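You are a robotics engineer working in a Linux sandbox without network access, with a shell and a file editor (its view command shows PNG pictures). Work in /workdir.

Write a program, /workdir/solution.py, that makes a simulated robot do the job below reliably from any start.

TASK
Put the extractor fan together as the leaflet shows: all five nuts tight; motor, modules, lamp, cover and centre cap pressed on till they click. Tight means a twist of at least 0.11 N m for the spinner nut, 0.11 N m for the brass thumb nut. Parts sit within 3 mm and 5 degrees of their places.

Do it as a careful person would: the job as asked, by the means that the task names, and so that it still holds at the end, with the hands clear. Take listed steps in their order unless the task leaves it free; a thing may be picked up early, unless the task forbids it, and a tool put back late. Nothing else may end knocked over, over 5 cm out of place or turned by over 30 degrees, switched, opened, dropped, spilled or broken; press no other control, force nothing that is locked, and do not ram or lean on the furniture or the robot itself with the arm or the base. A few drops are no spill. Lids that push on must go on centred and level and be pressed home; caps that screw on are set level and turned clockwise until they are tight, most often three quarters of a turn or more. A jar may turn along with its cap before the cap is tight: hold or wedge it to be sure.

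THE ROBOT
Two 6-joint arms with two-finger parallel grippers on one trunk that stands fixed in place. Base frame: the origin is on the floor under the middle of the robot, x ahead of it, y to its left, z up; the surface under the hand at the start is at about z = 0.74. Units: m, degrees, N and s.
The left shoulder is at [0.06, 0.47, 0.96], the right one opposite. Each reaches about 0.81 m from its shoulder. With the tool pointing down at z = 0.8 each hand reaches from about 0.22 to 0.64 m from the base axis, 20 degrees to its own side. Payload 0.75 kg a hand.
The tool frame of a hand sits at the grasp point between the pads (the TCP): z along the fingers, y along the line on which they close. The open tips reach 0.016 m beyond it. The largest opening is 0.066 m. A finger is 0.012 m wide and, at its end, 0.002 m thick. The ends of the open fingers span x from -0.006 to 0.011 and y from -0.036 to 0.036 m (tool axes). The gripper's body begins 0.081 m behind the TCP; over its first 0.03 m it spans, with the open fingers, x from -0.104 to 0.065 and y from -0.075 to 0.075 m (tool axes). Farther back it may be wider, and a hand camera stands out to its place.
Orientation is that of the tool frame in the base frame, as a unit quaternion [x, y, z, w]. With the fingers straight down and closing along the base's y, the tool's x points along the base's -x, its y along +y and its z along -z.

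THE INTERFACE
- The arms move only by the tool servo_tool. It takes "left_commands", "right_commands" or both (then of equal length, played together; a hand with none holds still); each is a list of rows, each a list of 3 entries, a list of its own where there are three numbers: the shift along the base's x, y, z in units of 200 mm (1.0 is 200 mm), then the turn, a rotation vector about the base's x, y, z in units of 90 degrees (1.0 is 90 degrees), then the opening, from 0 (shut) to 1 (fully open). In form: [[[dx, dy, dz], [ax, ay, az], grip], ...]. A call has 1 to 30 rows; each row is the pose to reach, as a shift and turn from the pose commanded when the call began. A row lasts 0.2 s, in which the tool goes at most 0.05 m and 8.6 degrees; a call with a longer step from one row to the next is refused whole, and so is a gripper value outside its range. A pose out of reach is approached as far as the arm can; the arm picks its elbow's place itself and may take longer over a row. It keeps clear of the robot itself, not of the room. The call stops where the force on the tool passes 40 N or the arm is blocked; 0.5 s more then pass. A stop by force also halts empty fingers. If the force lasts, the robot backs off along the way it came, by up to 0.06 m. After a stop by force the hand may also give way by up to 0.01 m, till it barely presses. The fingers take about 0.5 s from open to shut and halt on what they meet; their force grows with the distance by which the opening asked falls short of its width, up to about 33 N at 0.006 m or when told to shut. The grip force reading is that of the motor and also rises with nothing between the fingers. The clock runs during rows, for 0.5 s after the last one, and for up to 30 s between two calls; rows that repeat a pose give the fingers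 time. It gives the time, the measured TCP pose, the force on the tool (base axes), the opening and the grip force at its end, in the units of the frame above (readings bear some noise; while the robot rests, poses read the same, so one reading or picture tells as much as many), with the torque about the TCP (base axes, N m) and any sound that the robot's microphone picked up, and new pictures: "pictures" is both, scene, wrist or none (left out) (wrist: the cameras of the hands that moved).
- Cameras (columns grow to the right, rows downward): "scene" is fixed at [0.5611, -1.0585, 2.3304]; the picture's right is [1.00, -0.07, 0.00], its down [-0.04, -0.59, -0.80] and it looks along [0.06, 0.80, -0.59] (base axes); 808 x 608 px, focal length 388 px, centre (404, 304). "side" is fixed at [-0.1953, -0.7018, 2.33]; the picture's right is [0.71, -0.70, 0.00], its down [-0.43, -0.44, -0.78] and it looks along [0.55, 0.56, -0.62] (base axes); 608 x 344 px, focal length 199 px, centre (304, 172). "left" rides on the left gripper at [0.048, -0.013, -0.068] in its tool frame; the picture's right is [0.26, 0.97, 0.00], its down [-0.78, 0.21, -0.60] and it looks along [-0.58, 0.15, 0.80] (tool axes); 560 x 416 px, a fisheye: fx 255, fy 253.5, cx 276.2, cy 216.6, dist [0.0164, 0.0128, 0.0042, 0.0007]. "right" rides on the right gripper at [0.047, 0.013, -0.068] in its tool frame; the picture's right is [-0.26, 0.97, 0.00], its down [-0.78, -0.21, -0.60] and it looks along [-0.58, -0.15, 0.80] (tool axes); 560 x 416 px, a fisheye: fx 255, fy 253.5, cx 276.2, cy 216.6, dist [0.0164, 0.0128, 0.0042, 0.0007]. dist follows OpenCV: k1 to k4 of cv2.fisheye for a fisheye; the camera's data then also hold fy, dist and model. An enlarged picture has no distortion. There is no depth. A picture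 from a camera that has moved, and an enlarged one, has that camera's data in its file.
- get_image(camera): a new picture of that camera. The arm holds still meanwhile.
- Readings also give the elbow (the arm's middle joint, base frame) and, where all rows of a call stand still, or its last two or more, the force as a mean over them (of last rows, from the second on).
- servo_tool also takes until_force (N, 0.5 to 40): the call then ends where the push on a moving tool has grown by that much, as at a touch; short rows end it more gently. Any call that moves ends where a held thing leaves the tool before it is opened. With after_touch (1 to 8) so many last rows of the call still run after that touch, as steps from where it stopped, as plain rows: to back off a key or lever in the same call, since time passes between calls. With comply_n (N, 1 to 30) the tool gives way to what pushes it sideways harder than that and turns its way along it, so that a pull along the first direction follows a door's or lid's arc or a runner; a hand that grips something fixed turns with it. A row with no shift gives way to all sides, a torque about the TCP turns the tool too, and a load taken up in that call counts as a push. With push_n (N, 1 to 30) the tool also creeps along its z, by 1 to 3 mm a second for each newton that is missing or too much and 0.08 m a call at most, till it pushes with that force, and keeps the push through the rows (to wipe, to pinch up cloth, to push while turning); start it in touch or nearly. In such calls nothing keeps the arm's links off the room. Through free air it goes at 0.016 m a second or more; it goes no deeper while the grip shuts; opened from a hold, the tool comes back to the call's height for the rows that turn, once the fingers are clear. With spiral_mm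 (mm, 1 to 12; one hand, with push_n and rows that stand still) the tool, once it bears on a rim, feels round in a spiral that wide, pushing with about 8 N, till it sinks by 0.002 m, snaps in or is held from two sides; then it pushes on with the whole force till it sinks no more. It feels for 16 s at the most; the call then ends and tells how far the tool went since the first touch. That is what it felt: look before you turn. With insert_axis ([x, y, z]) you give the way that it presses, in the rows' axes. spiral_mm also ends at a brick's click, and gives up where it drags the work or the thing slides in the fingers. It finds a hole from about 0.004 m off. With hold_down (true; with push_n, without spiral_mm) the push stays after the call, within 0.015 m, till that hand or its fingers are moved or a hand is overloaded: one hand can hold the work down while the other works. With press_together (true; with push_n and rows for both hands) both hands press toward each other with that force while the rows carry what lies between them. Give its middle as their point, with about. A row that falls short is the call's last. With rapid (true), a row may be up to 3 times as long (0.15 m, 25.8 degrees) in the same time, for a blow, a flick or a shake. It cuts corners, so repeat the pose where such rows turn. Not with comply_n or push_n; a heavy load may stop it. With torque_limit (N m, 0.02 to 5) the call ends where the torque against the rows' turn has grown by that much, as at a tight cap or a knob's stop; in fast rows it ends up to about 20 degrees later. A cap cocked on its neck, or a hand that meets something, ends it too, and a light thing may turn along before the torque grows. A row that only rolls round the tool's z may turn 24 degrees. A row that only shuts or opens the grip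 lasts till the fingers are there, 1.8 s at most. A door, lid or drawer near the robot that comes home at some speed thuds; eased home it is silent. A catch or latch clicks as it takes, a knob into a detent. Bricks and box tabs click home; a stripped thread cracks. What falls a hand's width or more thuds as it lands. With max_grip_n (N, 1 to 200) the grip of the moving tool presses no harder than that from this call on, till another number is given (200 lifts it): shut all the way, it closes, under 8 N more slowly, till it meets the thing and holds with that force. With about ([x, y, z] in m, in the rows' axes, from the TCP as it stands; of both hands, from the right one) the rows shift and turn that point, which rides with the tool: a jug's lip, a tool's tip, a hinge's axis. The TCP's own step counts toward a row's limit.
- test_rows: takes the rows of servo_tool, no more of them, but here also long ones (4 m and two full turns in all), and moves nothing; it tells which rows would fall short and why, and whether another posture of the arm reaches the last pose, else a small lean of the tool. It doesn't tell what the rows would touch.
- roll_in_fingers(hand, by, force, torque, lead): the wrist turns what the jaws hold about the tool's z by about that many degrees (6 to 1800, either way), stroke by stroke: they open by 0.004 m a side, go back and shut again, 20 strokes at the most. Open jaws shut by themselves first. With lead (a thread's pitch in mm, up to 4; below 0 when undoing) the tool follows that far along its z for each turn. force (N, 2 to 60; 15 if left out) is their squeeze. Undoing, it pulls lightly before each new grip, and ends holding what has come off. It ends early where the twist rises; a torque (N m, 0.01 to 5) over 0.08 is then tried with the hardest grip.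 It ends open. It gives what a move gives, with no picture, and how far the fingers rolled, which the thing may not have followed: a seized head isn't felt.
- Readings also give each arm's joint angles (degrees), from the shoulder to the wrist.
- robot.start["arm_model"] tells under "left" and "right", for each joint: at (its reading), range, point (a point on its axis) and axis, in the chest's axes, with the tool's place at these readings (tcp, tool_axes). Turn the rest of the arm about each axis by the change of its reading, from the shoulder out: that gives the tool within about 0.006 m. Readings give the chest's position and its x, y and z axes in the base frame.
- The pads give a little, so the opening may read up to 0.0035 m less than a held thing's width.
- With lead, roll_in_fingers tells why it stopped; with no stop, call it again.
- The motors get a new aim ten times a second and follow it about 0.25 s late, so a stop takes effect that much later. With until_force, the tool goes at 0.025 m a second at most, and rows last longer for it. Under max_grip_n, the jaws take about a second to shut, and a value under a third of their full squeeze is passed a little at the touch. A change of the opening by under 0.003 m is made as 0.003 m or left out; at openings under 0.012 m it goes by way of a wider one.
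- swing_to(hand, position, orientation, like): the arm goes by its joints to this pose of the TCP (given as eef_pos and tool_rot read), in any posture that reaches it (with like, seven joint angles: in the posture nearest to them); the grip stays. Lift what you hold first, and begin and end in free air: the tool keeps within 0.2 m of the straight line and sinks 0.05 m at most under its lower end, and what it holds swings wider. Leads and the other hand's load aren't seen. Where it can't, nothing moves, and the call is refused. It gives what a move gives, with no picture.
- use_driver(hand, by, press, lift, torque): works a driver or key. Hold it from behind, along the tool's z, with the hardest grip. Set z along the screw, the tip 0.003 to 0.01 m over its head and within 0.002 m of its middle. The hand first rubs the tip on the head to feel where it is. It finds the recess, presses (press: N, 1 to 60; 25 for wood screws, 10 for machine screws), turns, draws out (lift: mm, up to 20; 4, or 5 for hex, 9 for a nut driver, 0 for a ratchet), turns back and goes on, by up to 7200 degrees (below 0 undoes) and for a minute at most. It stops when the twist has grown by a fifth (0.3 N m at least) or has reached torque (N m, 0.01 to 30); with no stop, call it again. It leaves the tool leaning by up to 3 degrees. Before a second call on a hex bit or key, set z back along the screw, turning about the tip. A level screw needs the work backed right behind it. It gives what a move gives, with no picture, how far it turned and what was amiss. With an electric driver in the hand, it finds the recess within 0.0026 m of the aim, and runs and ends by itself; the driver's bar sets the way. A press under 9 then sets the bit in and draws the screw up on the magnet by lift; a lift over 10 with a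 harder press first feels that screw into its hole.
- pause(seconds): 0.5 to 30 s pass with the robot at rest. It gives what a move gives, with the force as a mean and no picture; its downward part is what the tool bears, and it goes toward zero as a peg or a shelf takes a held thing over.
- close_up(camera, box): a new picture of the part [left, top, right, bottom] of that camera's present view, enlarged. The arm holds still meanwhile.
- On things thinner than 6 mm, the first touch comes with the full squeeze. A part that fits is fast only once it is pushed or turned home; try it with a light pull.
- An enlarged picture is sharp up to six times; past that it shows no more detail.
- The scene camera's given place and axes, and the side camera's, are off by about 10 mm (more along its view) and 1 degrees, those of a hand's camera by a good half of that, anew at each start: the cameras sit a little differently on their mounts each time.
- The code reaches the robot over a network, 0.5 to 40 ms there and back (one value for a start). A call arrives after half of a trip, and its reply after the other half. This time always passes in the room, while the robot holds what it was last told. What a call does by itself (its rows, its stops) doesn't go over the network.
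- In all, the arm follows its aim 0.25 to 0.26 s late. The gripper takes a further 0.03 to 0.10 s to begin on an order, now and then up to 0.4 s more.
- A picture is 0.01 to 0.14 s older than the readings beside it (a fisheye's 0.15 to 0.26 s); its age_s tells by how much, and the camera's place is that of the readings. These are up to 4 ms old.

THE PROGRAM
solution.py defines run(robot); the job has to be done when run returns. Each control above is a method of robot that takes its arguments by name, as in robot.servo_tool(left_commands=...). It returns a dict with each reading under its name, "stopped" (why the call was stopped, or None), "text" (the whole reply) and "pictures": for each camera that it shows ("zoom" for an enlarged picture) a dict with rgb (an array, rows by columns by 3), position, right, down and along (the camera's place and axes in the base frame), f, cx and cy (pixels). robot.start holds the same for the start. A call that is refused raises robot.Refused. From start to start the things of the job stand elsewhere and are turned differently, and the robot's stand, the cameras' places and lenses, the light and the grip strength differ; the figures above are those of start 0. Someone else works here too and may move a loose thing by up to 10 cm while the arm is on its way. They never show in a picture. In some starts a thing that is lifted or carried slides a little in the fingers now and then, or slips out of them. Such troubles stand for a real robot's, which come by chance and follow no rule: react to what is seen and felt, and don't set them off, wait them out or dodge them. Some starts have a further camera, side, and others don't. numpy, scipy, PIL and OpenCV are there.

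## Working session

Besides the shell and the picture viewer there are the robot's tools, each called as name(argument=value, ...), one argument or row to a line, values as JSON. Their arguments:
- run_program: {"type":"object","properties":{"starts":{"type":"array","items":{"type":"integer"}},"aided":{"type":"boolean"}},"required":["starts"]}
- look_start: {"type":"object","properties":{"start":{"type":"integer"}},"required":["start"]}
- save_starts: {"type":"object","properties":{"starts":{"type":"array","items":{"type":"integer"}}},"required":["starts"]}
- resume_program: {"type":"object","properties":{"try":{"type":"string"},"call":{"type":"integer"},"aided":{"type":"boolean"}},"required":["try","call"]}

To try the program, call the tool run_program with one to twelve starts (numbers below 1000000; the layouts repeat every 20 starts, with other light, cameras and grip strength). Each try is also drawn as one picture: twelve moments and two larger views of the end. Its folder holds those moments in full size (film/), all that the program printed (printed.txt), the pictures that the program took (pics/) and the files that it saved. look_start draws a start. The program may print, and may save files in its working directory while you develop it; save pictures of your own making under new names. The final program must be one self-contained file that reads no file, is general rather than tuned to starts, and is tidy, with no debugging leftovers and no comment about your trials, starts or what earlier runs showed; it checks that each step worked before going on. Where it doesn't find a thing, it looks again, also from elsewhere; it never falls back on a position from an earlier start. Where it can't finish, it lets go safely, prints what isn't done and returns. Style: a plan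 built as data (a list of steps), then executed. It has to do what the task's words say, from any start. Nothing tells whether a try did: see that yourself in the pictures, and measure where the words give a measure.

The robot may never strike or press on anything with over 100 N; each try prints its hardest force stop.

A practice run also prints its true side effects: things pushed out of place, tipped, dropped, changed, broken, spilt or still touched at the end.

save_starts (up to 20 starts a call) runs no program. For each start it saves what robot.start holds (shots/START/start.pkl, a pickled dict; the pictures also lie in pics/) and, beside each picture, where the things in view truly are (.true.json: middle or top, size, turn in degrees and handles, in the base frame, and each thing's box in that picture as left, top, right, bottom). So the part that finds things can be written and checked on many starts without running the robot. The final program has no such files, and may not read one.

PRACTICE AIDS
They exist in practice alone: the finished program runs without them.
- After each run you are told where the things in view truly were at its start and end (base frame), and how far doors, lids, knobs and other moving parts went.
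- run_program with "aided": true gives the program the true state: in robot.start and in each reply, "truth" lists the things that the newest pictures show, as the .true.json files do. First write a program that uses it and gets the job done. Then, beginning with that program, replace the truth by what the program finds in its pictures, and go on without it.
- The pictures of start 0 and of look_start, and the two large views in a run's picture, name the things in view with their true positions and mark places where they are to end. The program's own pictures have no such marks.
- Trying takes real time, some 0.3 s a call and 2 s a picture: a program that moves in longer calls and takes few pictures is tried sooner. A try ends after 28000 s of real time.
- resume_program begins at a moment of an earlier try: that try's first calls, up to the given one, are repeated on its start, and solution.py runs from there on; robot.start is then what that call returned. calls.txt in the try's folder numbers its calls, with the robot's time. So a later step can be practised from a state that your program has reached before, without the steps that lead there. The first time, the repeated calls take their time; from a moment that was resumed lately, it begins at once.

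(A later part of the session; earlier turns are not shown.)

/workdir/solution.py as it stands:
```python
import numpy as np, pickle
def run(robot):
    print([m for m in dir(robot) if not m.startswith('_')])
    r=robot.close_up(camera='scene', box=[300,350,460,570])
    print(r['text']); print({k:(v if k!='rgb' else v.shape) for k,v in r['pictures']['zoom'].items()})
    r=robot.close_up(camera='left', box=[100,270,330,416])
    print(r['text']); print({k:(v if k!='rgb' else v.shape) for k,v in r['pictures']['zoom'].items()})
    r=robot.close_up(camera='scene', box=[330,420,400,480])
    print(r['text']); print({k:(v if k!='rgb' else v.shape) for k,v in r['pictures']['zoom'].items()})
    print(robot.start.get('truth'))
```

View /workdir/runs/002_start0/film.png

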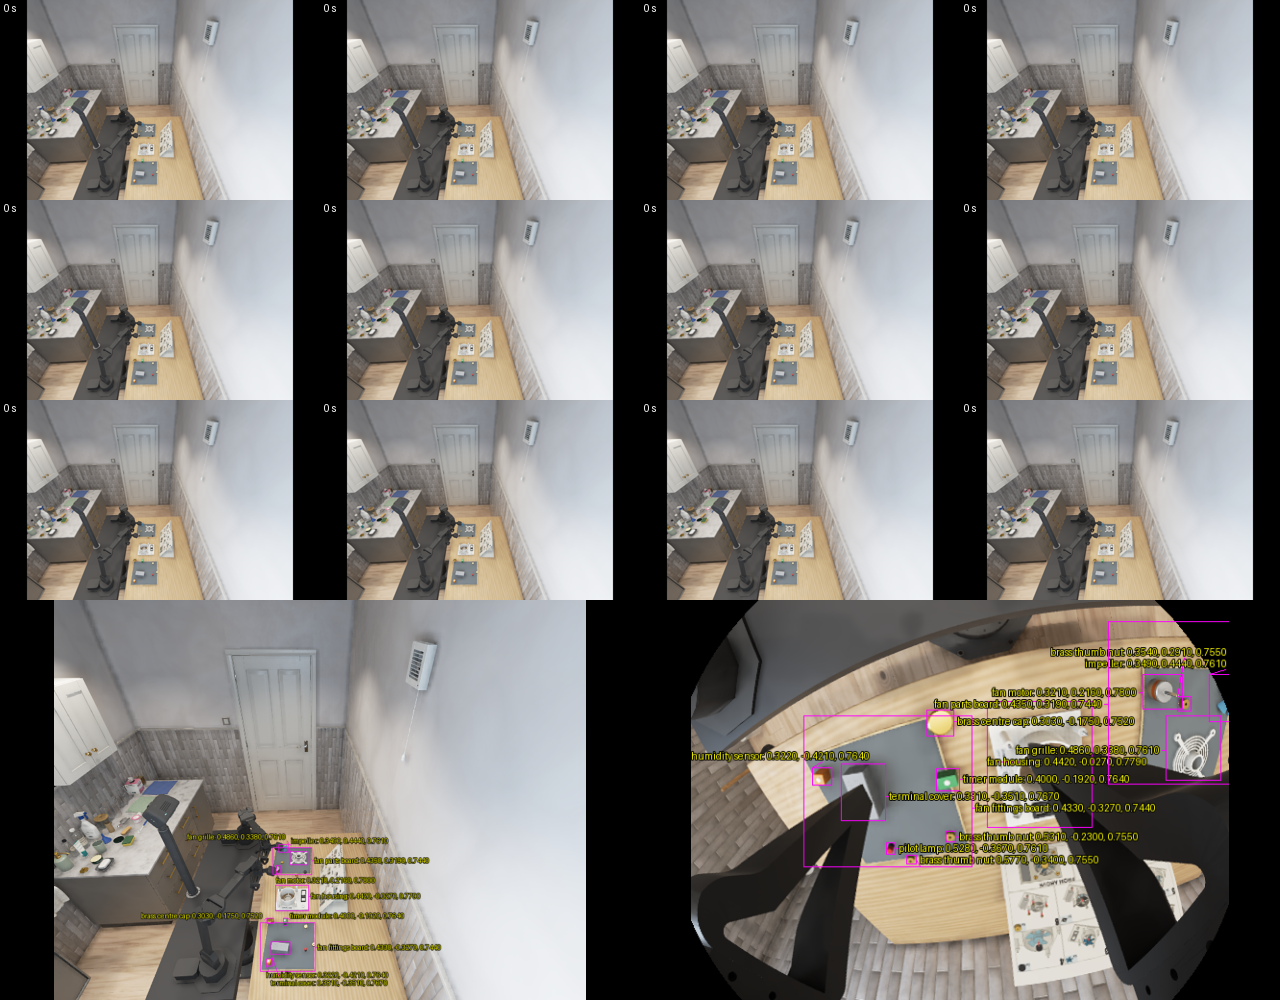

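View /workdir/runs/002_start0/pics/001_zoom.png

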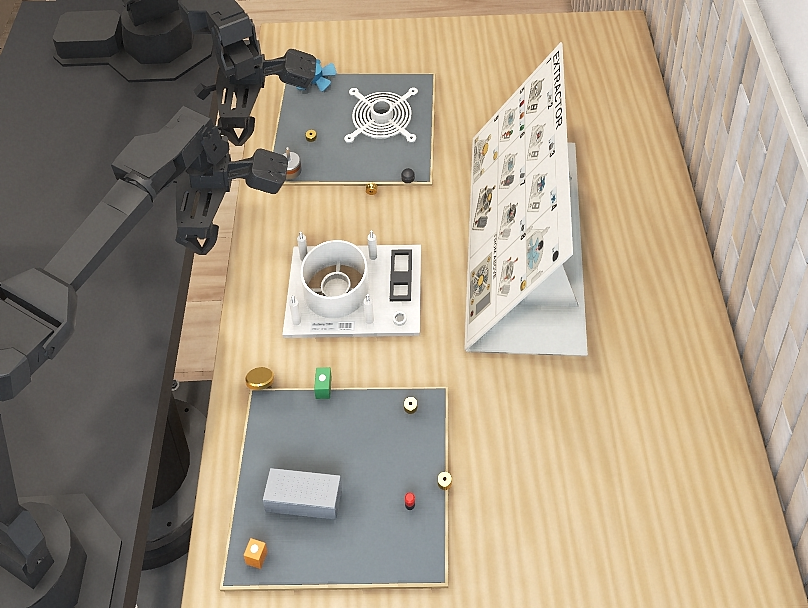

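View /workdir/runs/002_start0/pics/002_zoom.png

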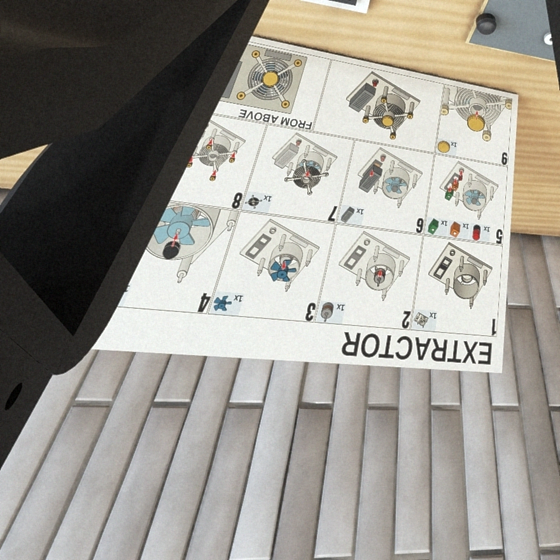

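View /workdir/runs/002_start0/pics/003_zoom.png

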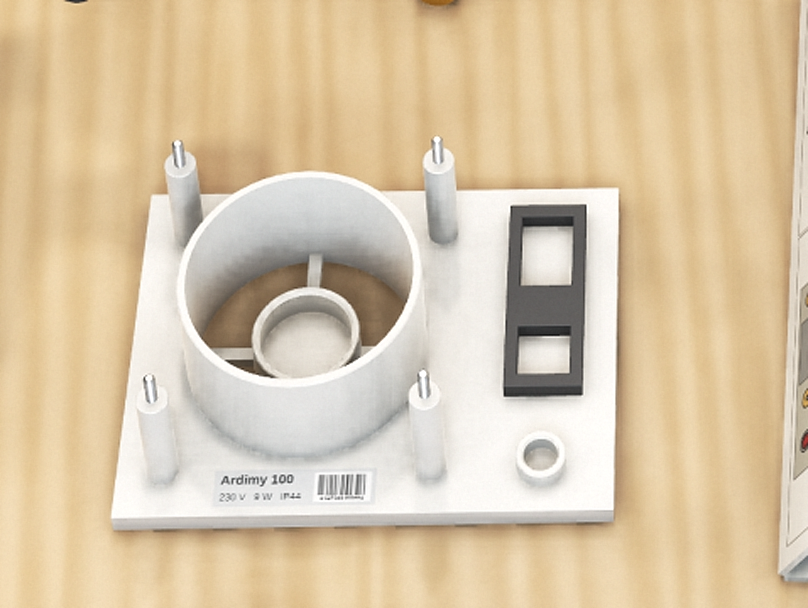

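```bash
mkdir -p /workdir/dev; cd /workdir; cat > dev/xlib.py <<'E'
import numpy as np, pickle, time, os, sys
from scipy.spatial.transform import Rotation as Rot
np.set_printoptions(precision=4, suppress=True, linewidth=200)
DOWN=np.array([[-1.,0,0],[0,1,0],[0,0,-1]])
def Rz(d): return Rot.from_euler('z',d,degrees=True).as_matrix()
def Ry(d): return Rot.from_euler('y',d,degrees=True).as_matrix()
def Rx(d): return Rot.from_euler('x',d,degrees=True).as_matrix()
def rv(R): return Rot.from_matrix(R).as_rotvec()
def unit(v): v=np.asarray(v,float); return v/np.linalg.norm(v)
def ray(pic,uv):
    uv=np.atleast_2d(uv).astype(float)
    x=(uv[:,0]-pic['cx'])/pic['f']; y=(uv[:,1]-pic['cy'])/pic.get('fy',pic['f'])
    if pic.get('model')=='fisheye':
        r=np.hypot(x,y); t=r.copy(); k=pic['dist']
        for _ in range(8): t=r/(1+k[0]*t**2+k[1]*t**4+k[2]*t**6+k[3]*t**8)
        s=np.sin(t)/np.maximum(r,1e-9); d=np.c_[x*s,y*s,np.cos(t)]
    else: d=np.c_[x,y,np.ones_like(x)]
    return d@np.array([pic['right'],pic['down'],pic['along']])
def proj(pic,P):
    c=(np.atleast_2d(P)-pic['position'])@np.array([pic['right'],pic['down'],pic['along']]).T
    if pic.get('model')=='fisheye':
        r=np.hypot(c[:,0],c[:,1]); t=np.arctan2(r,c[:,2]); k=pic['dist']
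        s=t*(1+k[0]*t**2+k[1]*t**4+k[2]*t**6+k[3]*t**8)/np.maximum(r,1e-12)
    else: s=1/c[:,2]
    return np.c_[pic['cx']+pic['f']*c[:,0]*s,pic['cy']+pic.get('fy',pic['f'])*c[:,1]*s]
class X:
    def __init__(s,robot):
        s.r=robot; s.st=dict(robot.start); s.grip={'left':1.,'right':1.}; s.log=[]; s.cam={}
        s.pics=dict(robot.start.get('pictures',{}))
    def call(s,name,**k):
        t=time.time(); r=getattr(s.r,name)(**k)
        s.st.update({a:b for a,b in r.items() if a not in('pictures',)})
        s.pics.update(r.get('pictures',{}))
        s.log.append((name,k,{a:(b if a!='pictures' else {c:{x:y for x,y in p.items() if x!='rgb'} for c,p in b.items()}) for a,b in r.items()}))
        return r
    def save(s): pickle.dump(s.log,open('log.pkl','wb'))
    def pos(s,h): return np.array(s.st[h+'_eef_pos'])
    def rot(s,h): return Rot.from_quat(s.st[h+'_tool_rot']).as_matrix()
    def force(s,h): return np.array(s.st[h+'_wrist_force'])
    def shift(s,h,d,w=(0,0,0),grip=None,step=0.04,hold=1,**k):
        d=np.array(d,float); w=np.array(w,float)
        if grip is not None: s.grip[h]=grip
        n=max(1,int(np.ceil(max(np.linalg.norm(d)/step,np.degrees(np.linalg.norm(w))/8))))
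        m=int(np.ceil(n/26)); n=int(np.ceil(n/m))
        for j in range(m):
            rows=[[list(d/m*min(i+1,n)/n/0.2),list(w/m*min(i+1,n)/n/(np.pi/2)),s.grip[h]] for i in range(n+(hold if j==m-1 else 0))]
            r=s.call('servo_tool',**{h+'_commands':rows},**k)
            if r['stopped']: break
        return r
    def goto(s,h,p,R,it=2,**k):
        for i in range(it):
            r=s.shift(h,np.array(p)-s.pos(h),rv(R@s.rot(h).T),**k)
            if r['stopped']: print('stopped',r['stopped'])
        return r
    def img(s,c): return s.call('get_image',camera=c)['pictures'][c]
    def zoom(s,c,P,rad):
        pic=s.pics[c]; uv=proj(pic,P)[0]; px=rad/np.linalg.norm(np.array(P)-pic['position'])*pic['f']
        H,W=pic['rgb'].shape[:2]
        box=[max(0,uv[0]-px),max(0,uv[1]-px),min(W,uv[0]+px),min(H,uv[1]+px)]
        return s.call('close_up',camera=c,box=[float(b) for b in box])['pictures']['zoom']
    def truth(s,name): return [t for t in s.st.get('truth',[]) if t['name']==name]
E
cat > dev/mk.sh <<'E'
#!/bin/bash
cd /workdir; cat dev/xlib.py "$@" > solution.py
E
chmod +x dev/mk.sh
cat > dev/e1.py <<'E'
def run(robot):
    x=X(robot)
    print(os.getcwd(), os.path.exists('/workdir/dev/xlib.py'), os.cpu_count())
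    r=x.goto('right',[0.30,-0.30,1.0],DOWN); print(r['text'])
    r=x.goto('left',[0.50,0.02,1.05],Ry(-50)@DOWN); print(r['text']); print(r.keys())
    p=x.img('left')
    for box in ([130,20,430,220],[160,0,280,120],[280,0,400,120],[160,100,280,220],[280,100,400,220]):
        r=x.call('close_up',camera='left',box=box); print(r['text'])
    x.img('scene')
    r=x.call('close_up',camera='scene',box=[280,310,450,480])
    x.save()
E
dev/mk.sh dev/e1.py
```

```text
(no output)
```

run_program(
  starts=[0],
  aided=true,
)

```text
start 0: the program ran to its end; ended at 6 s after 12 calls; force stops 0; side effects: none; picture: runs/003_start0/film.png
truly, at the start (base frame, m): fan housing middle [0.442, -0.027, 0.779], turned -2.0 degrees; impeller middle [0.349, 0.444, 0.761], turned 164.0 degrees; fan grille middle [0.486, 0.338, 0.761], turned 177.0 degrees; fan motor middle [0.321, 0.216, 0.78], turned -125.0 degrees; spinner nut middle [0.534, 0.189, 0.758], turned 126.0 degrees; timer module middle [0.4, -0.192, 0.764], turned 178.0 degrees; humidity sensor middle [0.322, -0.421, 0.764], turned -19.0 degrees; pilot lamp middle [0.528, -0.367, 0.761], turned 161.0 degrees; terminal cover middle [0.381, -0.351, 0.767], turned -99.0 degrees; brass thumb nut middle [0.354, 0.291, 0.755], turned 48.0 degrees; brass thumb nut middle [0.468, 0.169, 0.75], turned 173.0 degrees; brass thumb nut middle [0.531, -0.23, 0.755], turned 30.0 degrees; brass thumb nut middle [0.577, -0.34, 0.755], turned -90.0 degrees; brass centre cap middle [0.303, -0.175, 0.752], turned 33.0 degrees; fan fittings board middle [0.433, -0.327, 0.744], turned -93.0 degrees; fan parts board middle [0.435, 0.319, 0.744], turned -93.0 degrees
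truly, at the end (base frame, m): fan housing middle [0.442, -0.027, 0.779], turned -2.0 degrees; impeller middle [0.349, 0.444, 0.761], turned 164.0 degrees; fan grille middle [0.486, 0.338, 0.761], turned 177.0 degrees; fan motor middle [0.321, 0.216, 0.78], turned -125.0 degrees; spinner nut middle [0.534, 0.189, 0.758], turned 126.0 degrees; timer module middle [0.4, -0.192, 0.764], turned 178.0 degrees; humidity sensor middle [0.322, -0.421, 0.764], turned -19.0 degrees; pilot lamp middle [0.528, -0.367, 0.761], turned 161.0 degrees; terminal cover middle [0.381, -0.351, 0.767], turned -99.0 degrees; brass thumb nut middle [0.354, 0.291, 0.755], turned 48.0 degrees; brass thumb nut middle [0.468, 0.169, 0.75], turned 173.0 degrees; brass thumb nut middle [0.531, -0.23, 0.755], turned 30.0 degrees; brass thumb nut middle [0.577, -0.34, 0.755], turned -90.0 degrees; brass centre cap middle [0.303, -0.175, 0.752], turned 33.0 degrees; fan fittings board middle [0.433, -0.327, 0.744], turned -93.0 degrees; fan leaflet middle [0.732, 0.058, 0.873], turned -95.0 degrees
/workdir/runs/003_start0 True 2
clock: 2.6
left_eef_pos: [0.2853, 0.0535, 1.0646]
left_tool_rot: [0.001, 1.0, 0.007, -0.003]
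left_wrist_force: [-3.4, 5.4, -3.8]
left_moment: [-0.21, -0.2, -0.02]
left_grip_width: 0.0659
left_grip_force: 0.0
left_joint angles: [61.6, 25.4, 0.0, 53.3, 0.0, 102.3, 61.5]
left_elbow: [0.147, 0.3089, 1.205]
right_eef_pos: [0.3005, -0.2992, 0.9999]
right_tool_rot: [0.0, 1.0, 0.002, -0.001]
right_wrist_force: [9.6, 6.7, 5.1]
right_moment: [-0.22, 0.22, -0.01]
right_grip_width: 0.0659
right_grip_force: 0.0
right_joint angles: [35.2, -10.8, 0.0, 113.5, 0.3, 77.3, 35.1]
right_elbow: [0.062, -0.4691, 1.2661]
right joints allow a turn about the tool's z of: [140.0, -210.0]
chest position: [0.0002, 0.0001, 0.9601]
chest axes: [[1.0, 0.0, 0.0], [0.0, 1.0, 0.0], [0.0, 0.0, 1.0]]
clock: 5.7
left_eef_pos: [0.5014, 0.0188, 1.0488]
left_tool_rot: [0.0, 0.906, 0.0, 0.423]
left_wrist_force: [-15.4, 23.3, -7.7]
left_moment: [-0.21, 0.0, -0.26]
left_grip_width: 0.0659
left_grip_force: 0.0
left_joint angles: [57.4, 39.3, 0.0, 46.3, -43.8, 68.7, 64.2]
left_elbow: [0.187, 0.2711, 1.154]
right_eef_pos: [0.3002, -0.2995, 0.9996]
right_tool_rot: [0.0, 1.0, 0.002, -0.002]
right_wrist_force: [7.7, 5.7, 2.6]
right_moment: [-0.2, 0.2, -0.01]
right_grip_width: 0.0659
right_grip_force: 0.0
right_joint angles: [35.2, -10.8, 0.0, 113.6, 0.3, 77.3, 35.1]
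right_elbow: [0.062, -0.4691, 1.2661]
left joints allow a turn about the tool's z of: [240.0, -110.0]
chest position: [0.0002, 0.0001, 0.9601]
chest axes: [[1.0, 0.0, 0.0], [0.0, 1.0, 0.0], [0.0, 0.0, 1.0]]
dict_keys(['stopped', 'text', 'clock', 'left_eef_pos', 'left_tool_rot', 'left_wrist_force', 'left_moment', 'left_grip_width', 'left_grip_force', 'left_joint angles', 'left_elbow', 'right_eef_pos', 'right_tool_rot', 'right_wrist_force', 'right_moment', 'right_grip_width', 'right_grip_force', 'right_joint angles', 'right_elbow', "left joints allow a turn about the tool's z of", 'chest position', 'chest axes', 'truth', 'pictures'])
1.31 times; it has an f, cx and cy of its own
2.70 times; it has an f, cx and cy of its own
2.65 times; it has an f, cx and cy of its own
4.03 times; it has an f, cx and cy of its own
3.99 times; it has an f, cx and cy of its own
```

```bash
cd /workdir; d=$(ls -d runs/* | tail -1); ls $d $d/pics; head -c 3000 $d/printed.txt
```

```text
runs/003_start0:
calls.txt
film
film.png
log.pkl
pics
printed.txt
solution.py

runs/003_start0/pics:
000_left.json
000_left.png
000_right.json
000_right.png
000_scene.json
000_scene.png
000_side.json
000_side.png
006_left.json
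006_left.png
007_zoom.json
007_zoom.png
008_zoom.json
008_zoom.png
009_zoom.json
009_zoom.png
010_zoom.json
010_zoom.png
011_zoom.json
011_zoom.png
012_scene.json
012_scene.png
013_zoom.json
013_zoom.png
/workdir/runs/003_start0 True 2
clock: 2.6
left_eef_pos: [0.2853, 0.0535, 1.0646]
left_tool_rot: [0.001, 1.0, 0.007, -0.003]
left_wrist_force: [-3.4, 5.4, -3.8]
left_moment: [-0.21, -0.2, -0.02]
left_grip_width: 0.0659
left_grip_force: 0.0
left_joint angles: [61.6, 25.4, 0.0, 53.3, 0.0, 102.3, 61.5]
left_elbow: [0.147, 0.3089, 1.205]
right_eef_pos: [0.3005, -0.2992, 0.9999]
right_tool_rot: [0.0, 1.0, 0.002, -0.001]
right_wrist_force: [9.6, 6.7, 5.1]
right_moment: [-0.22, 0.22, -0.01]
right_grip_width: 0.0659
right_grip_force: 0.0
right_joint angles: [35.2, -10.8, 0.0, 113.5, 0.3, 77.3, 35.1]
right_elbow: [0.062, -0.4691, 1.2661]
right joints allow a turn about the tool's z of: [140.0, -210.0]
chest position: [0.0002, 0.0001, 0.9601]
chest axes: [[1.0, 0.0, 0.0], [0.0, 1.0, 0.0], [0.0, 0.0, 1.0]]
clock: 5.7
left_eef_pos: [0.5014, 0.0188, 1.0488]
left_tool_rot: [0.0, 0.906, 0.0, 0.423]
left_wrist_force: [-15.4, 23.3, -7.7]
left_moment: [-0.21, 0.0, -0.26]
left_grip_width: 0.0659
left_grip_force: 0.0
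left_joint angles: [57.4, 39.3, 0.0, 46.3, -43.8, 68.7, 64.2]
left_elbow: [0.187, 0.2711, 1.154]
right_eef_pos: [0.3002, -0.2995, 0.9996]
right_tool_rot: [0.0, 1.0, 0.002, -0.002]
right_wrist_force: [7.7, 5.7, 2.6]
right_moment: [-0.2, 0.2, -0.01]
right_grip_width: 0.0659
right_grip_force: 0.0
right_joint angles: [35.2, -10.8, 0.0, 113.6, 0.3, 77.3, 35.1]
right_elbow: [0.062, -0.4691, 1.2661]
left joints allow a turn about the tool's z of: [240.0, -110.0]
chest position: [0.0002, 0.0001, 0.9601]
chest axes: [[1.0, 0.0, 0.0], [0.0, 1.0, 0.0], [0.0, 0.0, 1.0]]
dict_keys(['stopped', 'text', 'clock', 'left_eef_pos', 'left_tool_rot', 'left_wrist_force', 'left_moment', 'left_grip_width', 'left_grip_force', 'left_joint angles', 'left_elbow', 'right_eef_pos', 'right_tool_rot', 'right_wrist_force', 'right_moment', 'right_grip_width', 'right_grip_force', 'right_joint angles', 'right_elbow', "left joints allow a turn about the tool's z of", 'chest position', 'chest axes', 'truth', 'pictures'])
1.31 times; it has an f, cx and cy of its own
2.70 times; it has an f, cx and cy of its own
2.65 times; it has an f, cx and cy of its own
4.03 times; it has an f, cx and cy of its own
3.99 times; it has an f, cx and cy of its own
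```

```bash
cd /workdir; python3 -c "
from PIL import Image
d='runs/003_start0/pics/'
ims=[Image.open(d+f).rotate(180) for f in ['006_left.png','007_zoom.png','008_zoom.png','009_zoom.png']]
W=Image.new('RGB',(1120,1120))
for i,m in enumerate(ims): W.paste(m,((i%2)*560,(i//2)*560))
W.save('pics/a.png')"
```

```text
(no output)
```

View /workdir/pics/a.png

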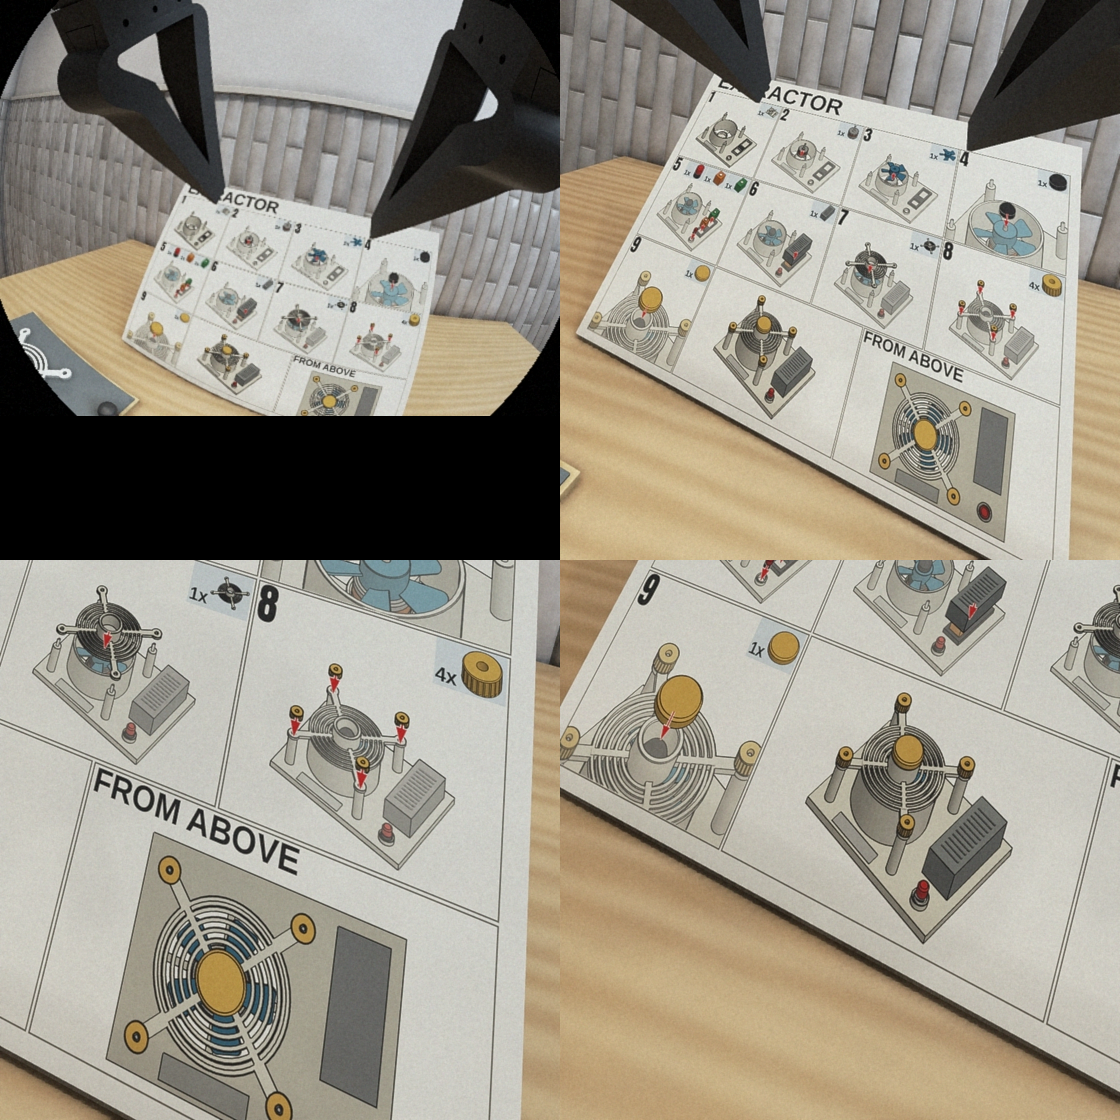

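```bash
cd /workdir; cat > dev/e2.py <<'E'
def look(x,h,P,R,rad,tc=(0,0,0.07)):
    # place P at tool coordinates tc
    x.goto(h,np.array(P)-R@np.array(tc),R,it=1)
    x.img(h); return x.zoom(h,P,rad)
def run(robot):
    x=X(robot); T={}
    for t in x.st['truth']: T.setdefault(t['name'],[]).append(np.array(t['centre']))
    x.goto('right',[0.30,-0.30,1.0],DOWN,it=1)
    x.goto('left',[0.53,0.04,1.08],Ry(-45)@DOWN,it=1)
    x.img('left')
    for box in ([330,110,420,200],[250,110,340,200],[170,90,260,180],[340,70,410,140]):
        x.call('close_up',camera='left',box=box)
    x.goto('left',[0.35,0.2,0.95],DOWN,it=1)
    for n,rad in (('fan motor',.045),('impeller',.06),('fan grille',.1),('spinner nut',.025),('brass thumb nut',.025)):
        for P in T[n][:2]:
            look(x,'left',P,Ry(15)@DOWN,rad,(0,0,0.085))
            look(x,'left',P,Rz(30)@Ry(-40)@DOWN,rad,(0,0,0.10))
            x.goto('left',P+[0,0,0.14],DOWN,it=1)
    x.goto('left',[0.3,0.3,1.0],DOWN,it=1)
    for n,rad in (('timer module',.03),('humidity sensor',.03),('terminal cover',.07),('pilot lamp',.025),('brass centre cap',.035)):
        for P in T[n]:
            look(x,'right',P,Ry(15)@DOWN,rad,(0,0,0.085))
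            look(x,'right',P,Rz(-30)@Ry(-40)@DOWN,rad,(0,0,0.10))
            x.goto('right',P+[0,0,0.14],DOWN,it=1)
    x.save()
E
dev/mk.sh dev/e2.py
```

```text
(no output)
```

run_program(
  starts=[0],
  aided=true,
)

```text
start 0: the program ran to its end; ended at 77 s after 86 calls; force stops 0; side effects: none; picture: runs/004_start0/film.png
truly, at the start (base frame, m): fan housing middle [0.442, -0.027, 0.779], turned -2.0 degrees; impeller middle [0.349, 0.444, 0.761], turned 164.0 degrees; fan grille middle [0.486, 0.338, 0.761], turned 177.0 degrees; fan motor middle [0.321, 0.216, 0.78], turned -125.0 degrees; spinner nut middle [0.534, 0.189, 0.758], turned 126.0 degrees; timer module middle [0.4, -0.192, 0.764], turned 178.0 degrees; humidity sensor middle [0.322, -0.421, 0.764], turned -19.0 degrees; pilot lamp middle [0.528, -0.367, 0.761], turned 161.0 degrees; terminal cover middle [0.381, -0.351, 0.767], turned -99.0 degrees; brass thumb nut middle [0.354, 0.291, 0.755], turned 48.0 degrees; brass thumb nut middle [0.468, 0.169, 0.75], turned 173.0 degrees; brass thumb nut middle [0.531, -0.23, 0.755], turned 30.0 degrees; brass thumb nut middle [0.577, -0.34, 0.755], turned -90.0 degrees; brass centre cap middle [0.303, -0.175, 0.752], turned 33.0 degrees; fan fittings board middle [0.433, -0.327, 0.744], turned -93.0 degrees; fan parts board middle [0.435, 0.319, 0.744], turned -93.0 degrees
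truly, at the end (base frame, m): fan housing middle [0.442, -0.027, 0.779], turned -2.0 degrees; impeller middle [0.349, 0.444, 0.761], turned 164.0 degrees; fan grille middle [0.486, 0.338, 0.761], turned 177.0 degrees; fan motor middle [0.321, 0.216, 0.78], turned -125.0 degrees; spinner nut middle [0.534, 0.189, 0.758], turned 126.0 degrees; timer module middle [0.4, -0.192, 0.764], turned 178.0 degrees; humidity sensor middle [0.322, -0.421, 0.764], turned -19.0 degrees; pilot lamp middle [0.528, -0.367, 0.761], turned 161.0 degrees; terminal cover middle [0.381, -0.351, 0.767], turned -99.0 degrees; brass thumb nut middle [0.354, 0.291, 0.755], turned 48.0 degrees; brass thumb nut middle [0.468, 0.169, 0.75], turned 173.0 degrees; brass thumb nut middle [0.531, -0.23, 0.755], turned 30.0 degrees; brass thumb nut middle [0.577, -0.34, 0.755], turned -90.0 degrees; brass centre cap middle [0.303, -0.175, 0.752], turned 33.0 degrees; fan fittings board middle [0.433, -0.327, 0.744], turned -93.0 degrees; fan parts board middle [0.435, 0.319, 0.744], turned -93.0 degrees
```

```bash
cd /workdir; cat > dev/mont.py <<'E'
import sys,glob,os
from PIL import Image,ImageDraw
def mont(files,out,cols=4,size=380,rot=0):
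    rows=(len(files)+cols-1)//cols
    W=Image.new('RGB',(cols*size,rows*size))
    for i,f in enumerate(files):
        m=Image.open(f).convert('RGB').rotate(rot); s=size/max(m.size); m=m.resize((int(m.size[0]*s),int(m.size[1]*s)),Image.LANCZOS)
        ImageDraw.Draw(m).text((3,3),os.path.basename(f)[:-4],fill=(255,0,255))
        W.paste(m,((i%cols)*size,(i//cols)*size))
    W.save(out)
if __name__=='__main__':
    mont(sys.argv[5:],sys.argv[1],int(sys.argv[2]),int(sys.argv[3]),int(sys.argv[4]))
E
d=$(ls -d runs/* | tail -1); ls $d/pics/*zoom.png | wc -l; python3 dev/mont.py pics/a.png 2 560 180 $(ls $d/pics/*zoom.png | head -4);  python3 dev/mont.py pics/b.png 4 400 180 $(ls $d/pics/*zoom.png | tail -n +5 | head -12); python3 dev/mont.py pics/c.png 4 400 180 $(ls $d/pics/*zoom.png | tail -n +17)
```

```text
26
```

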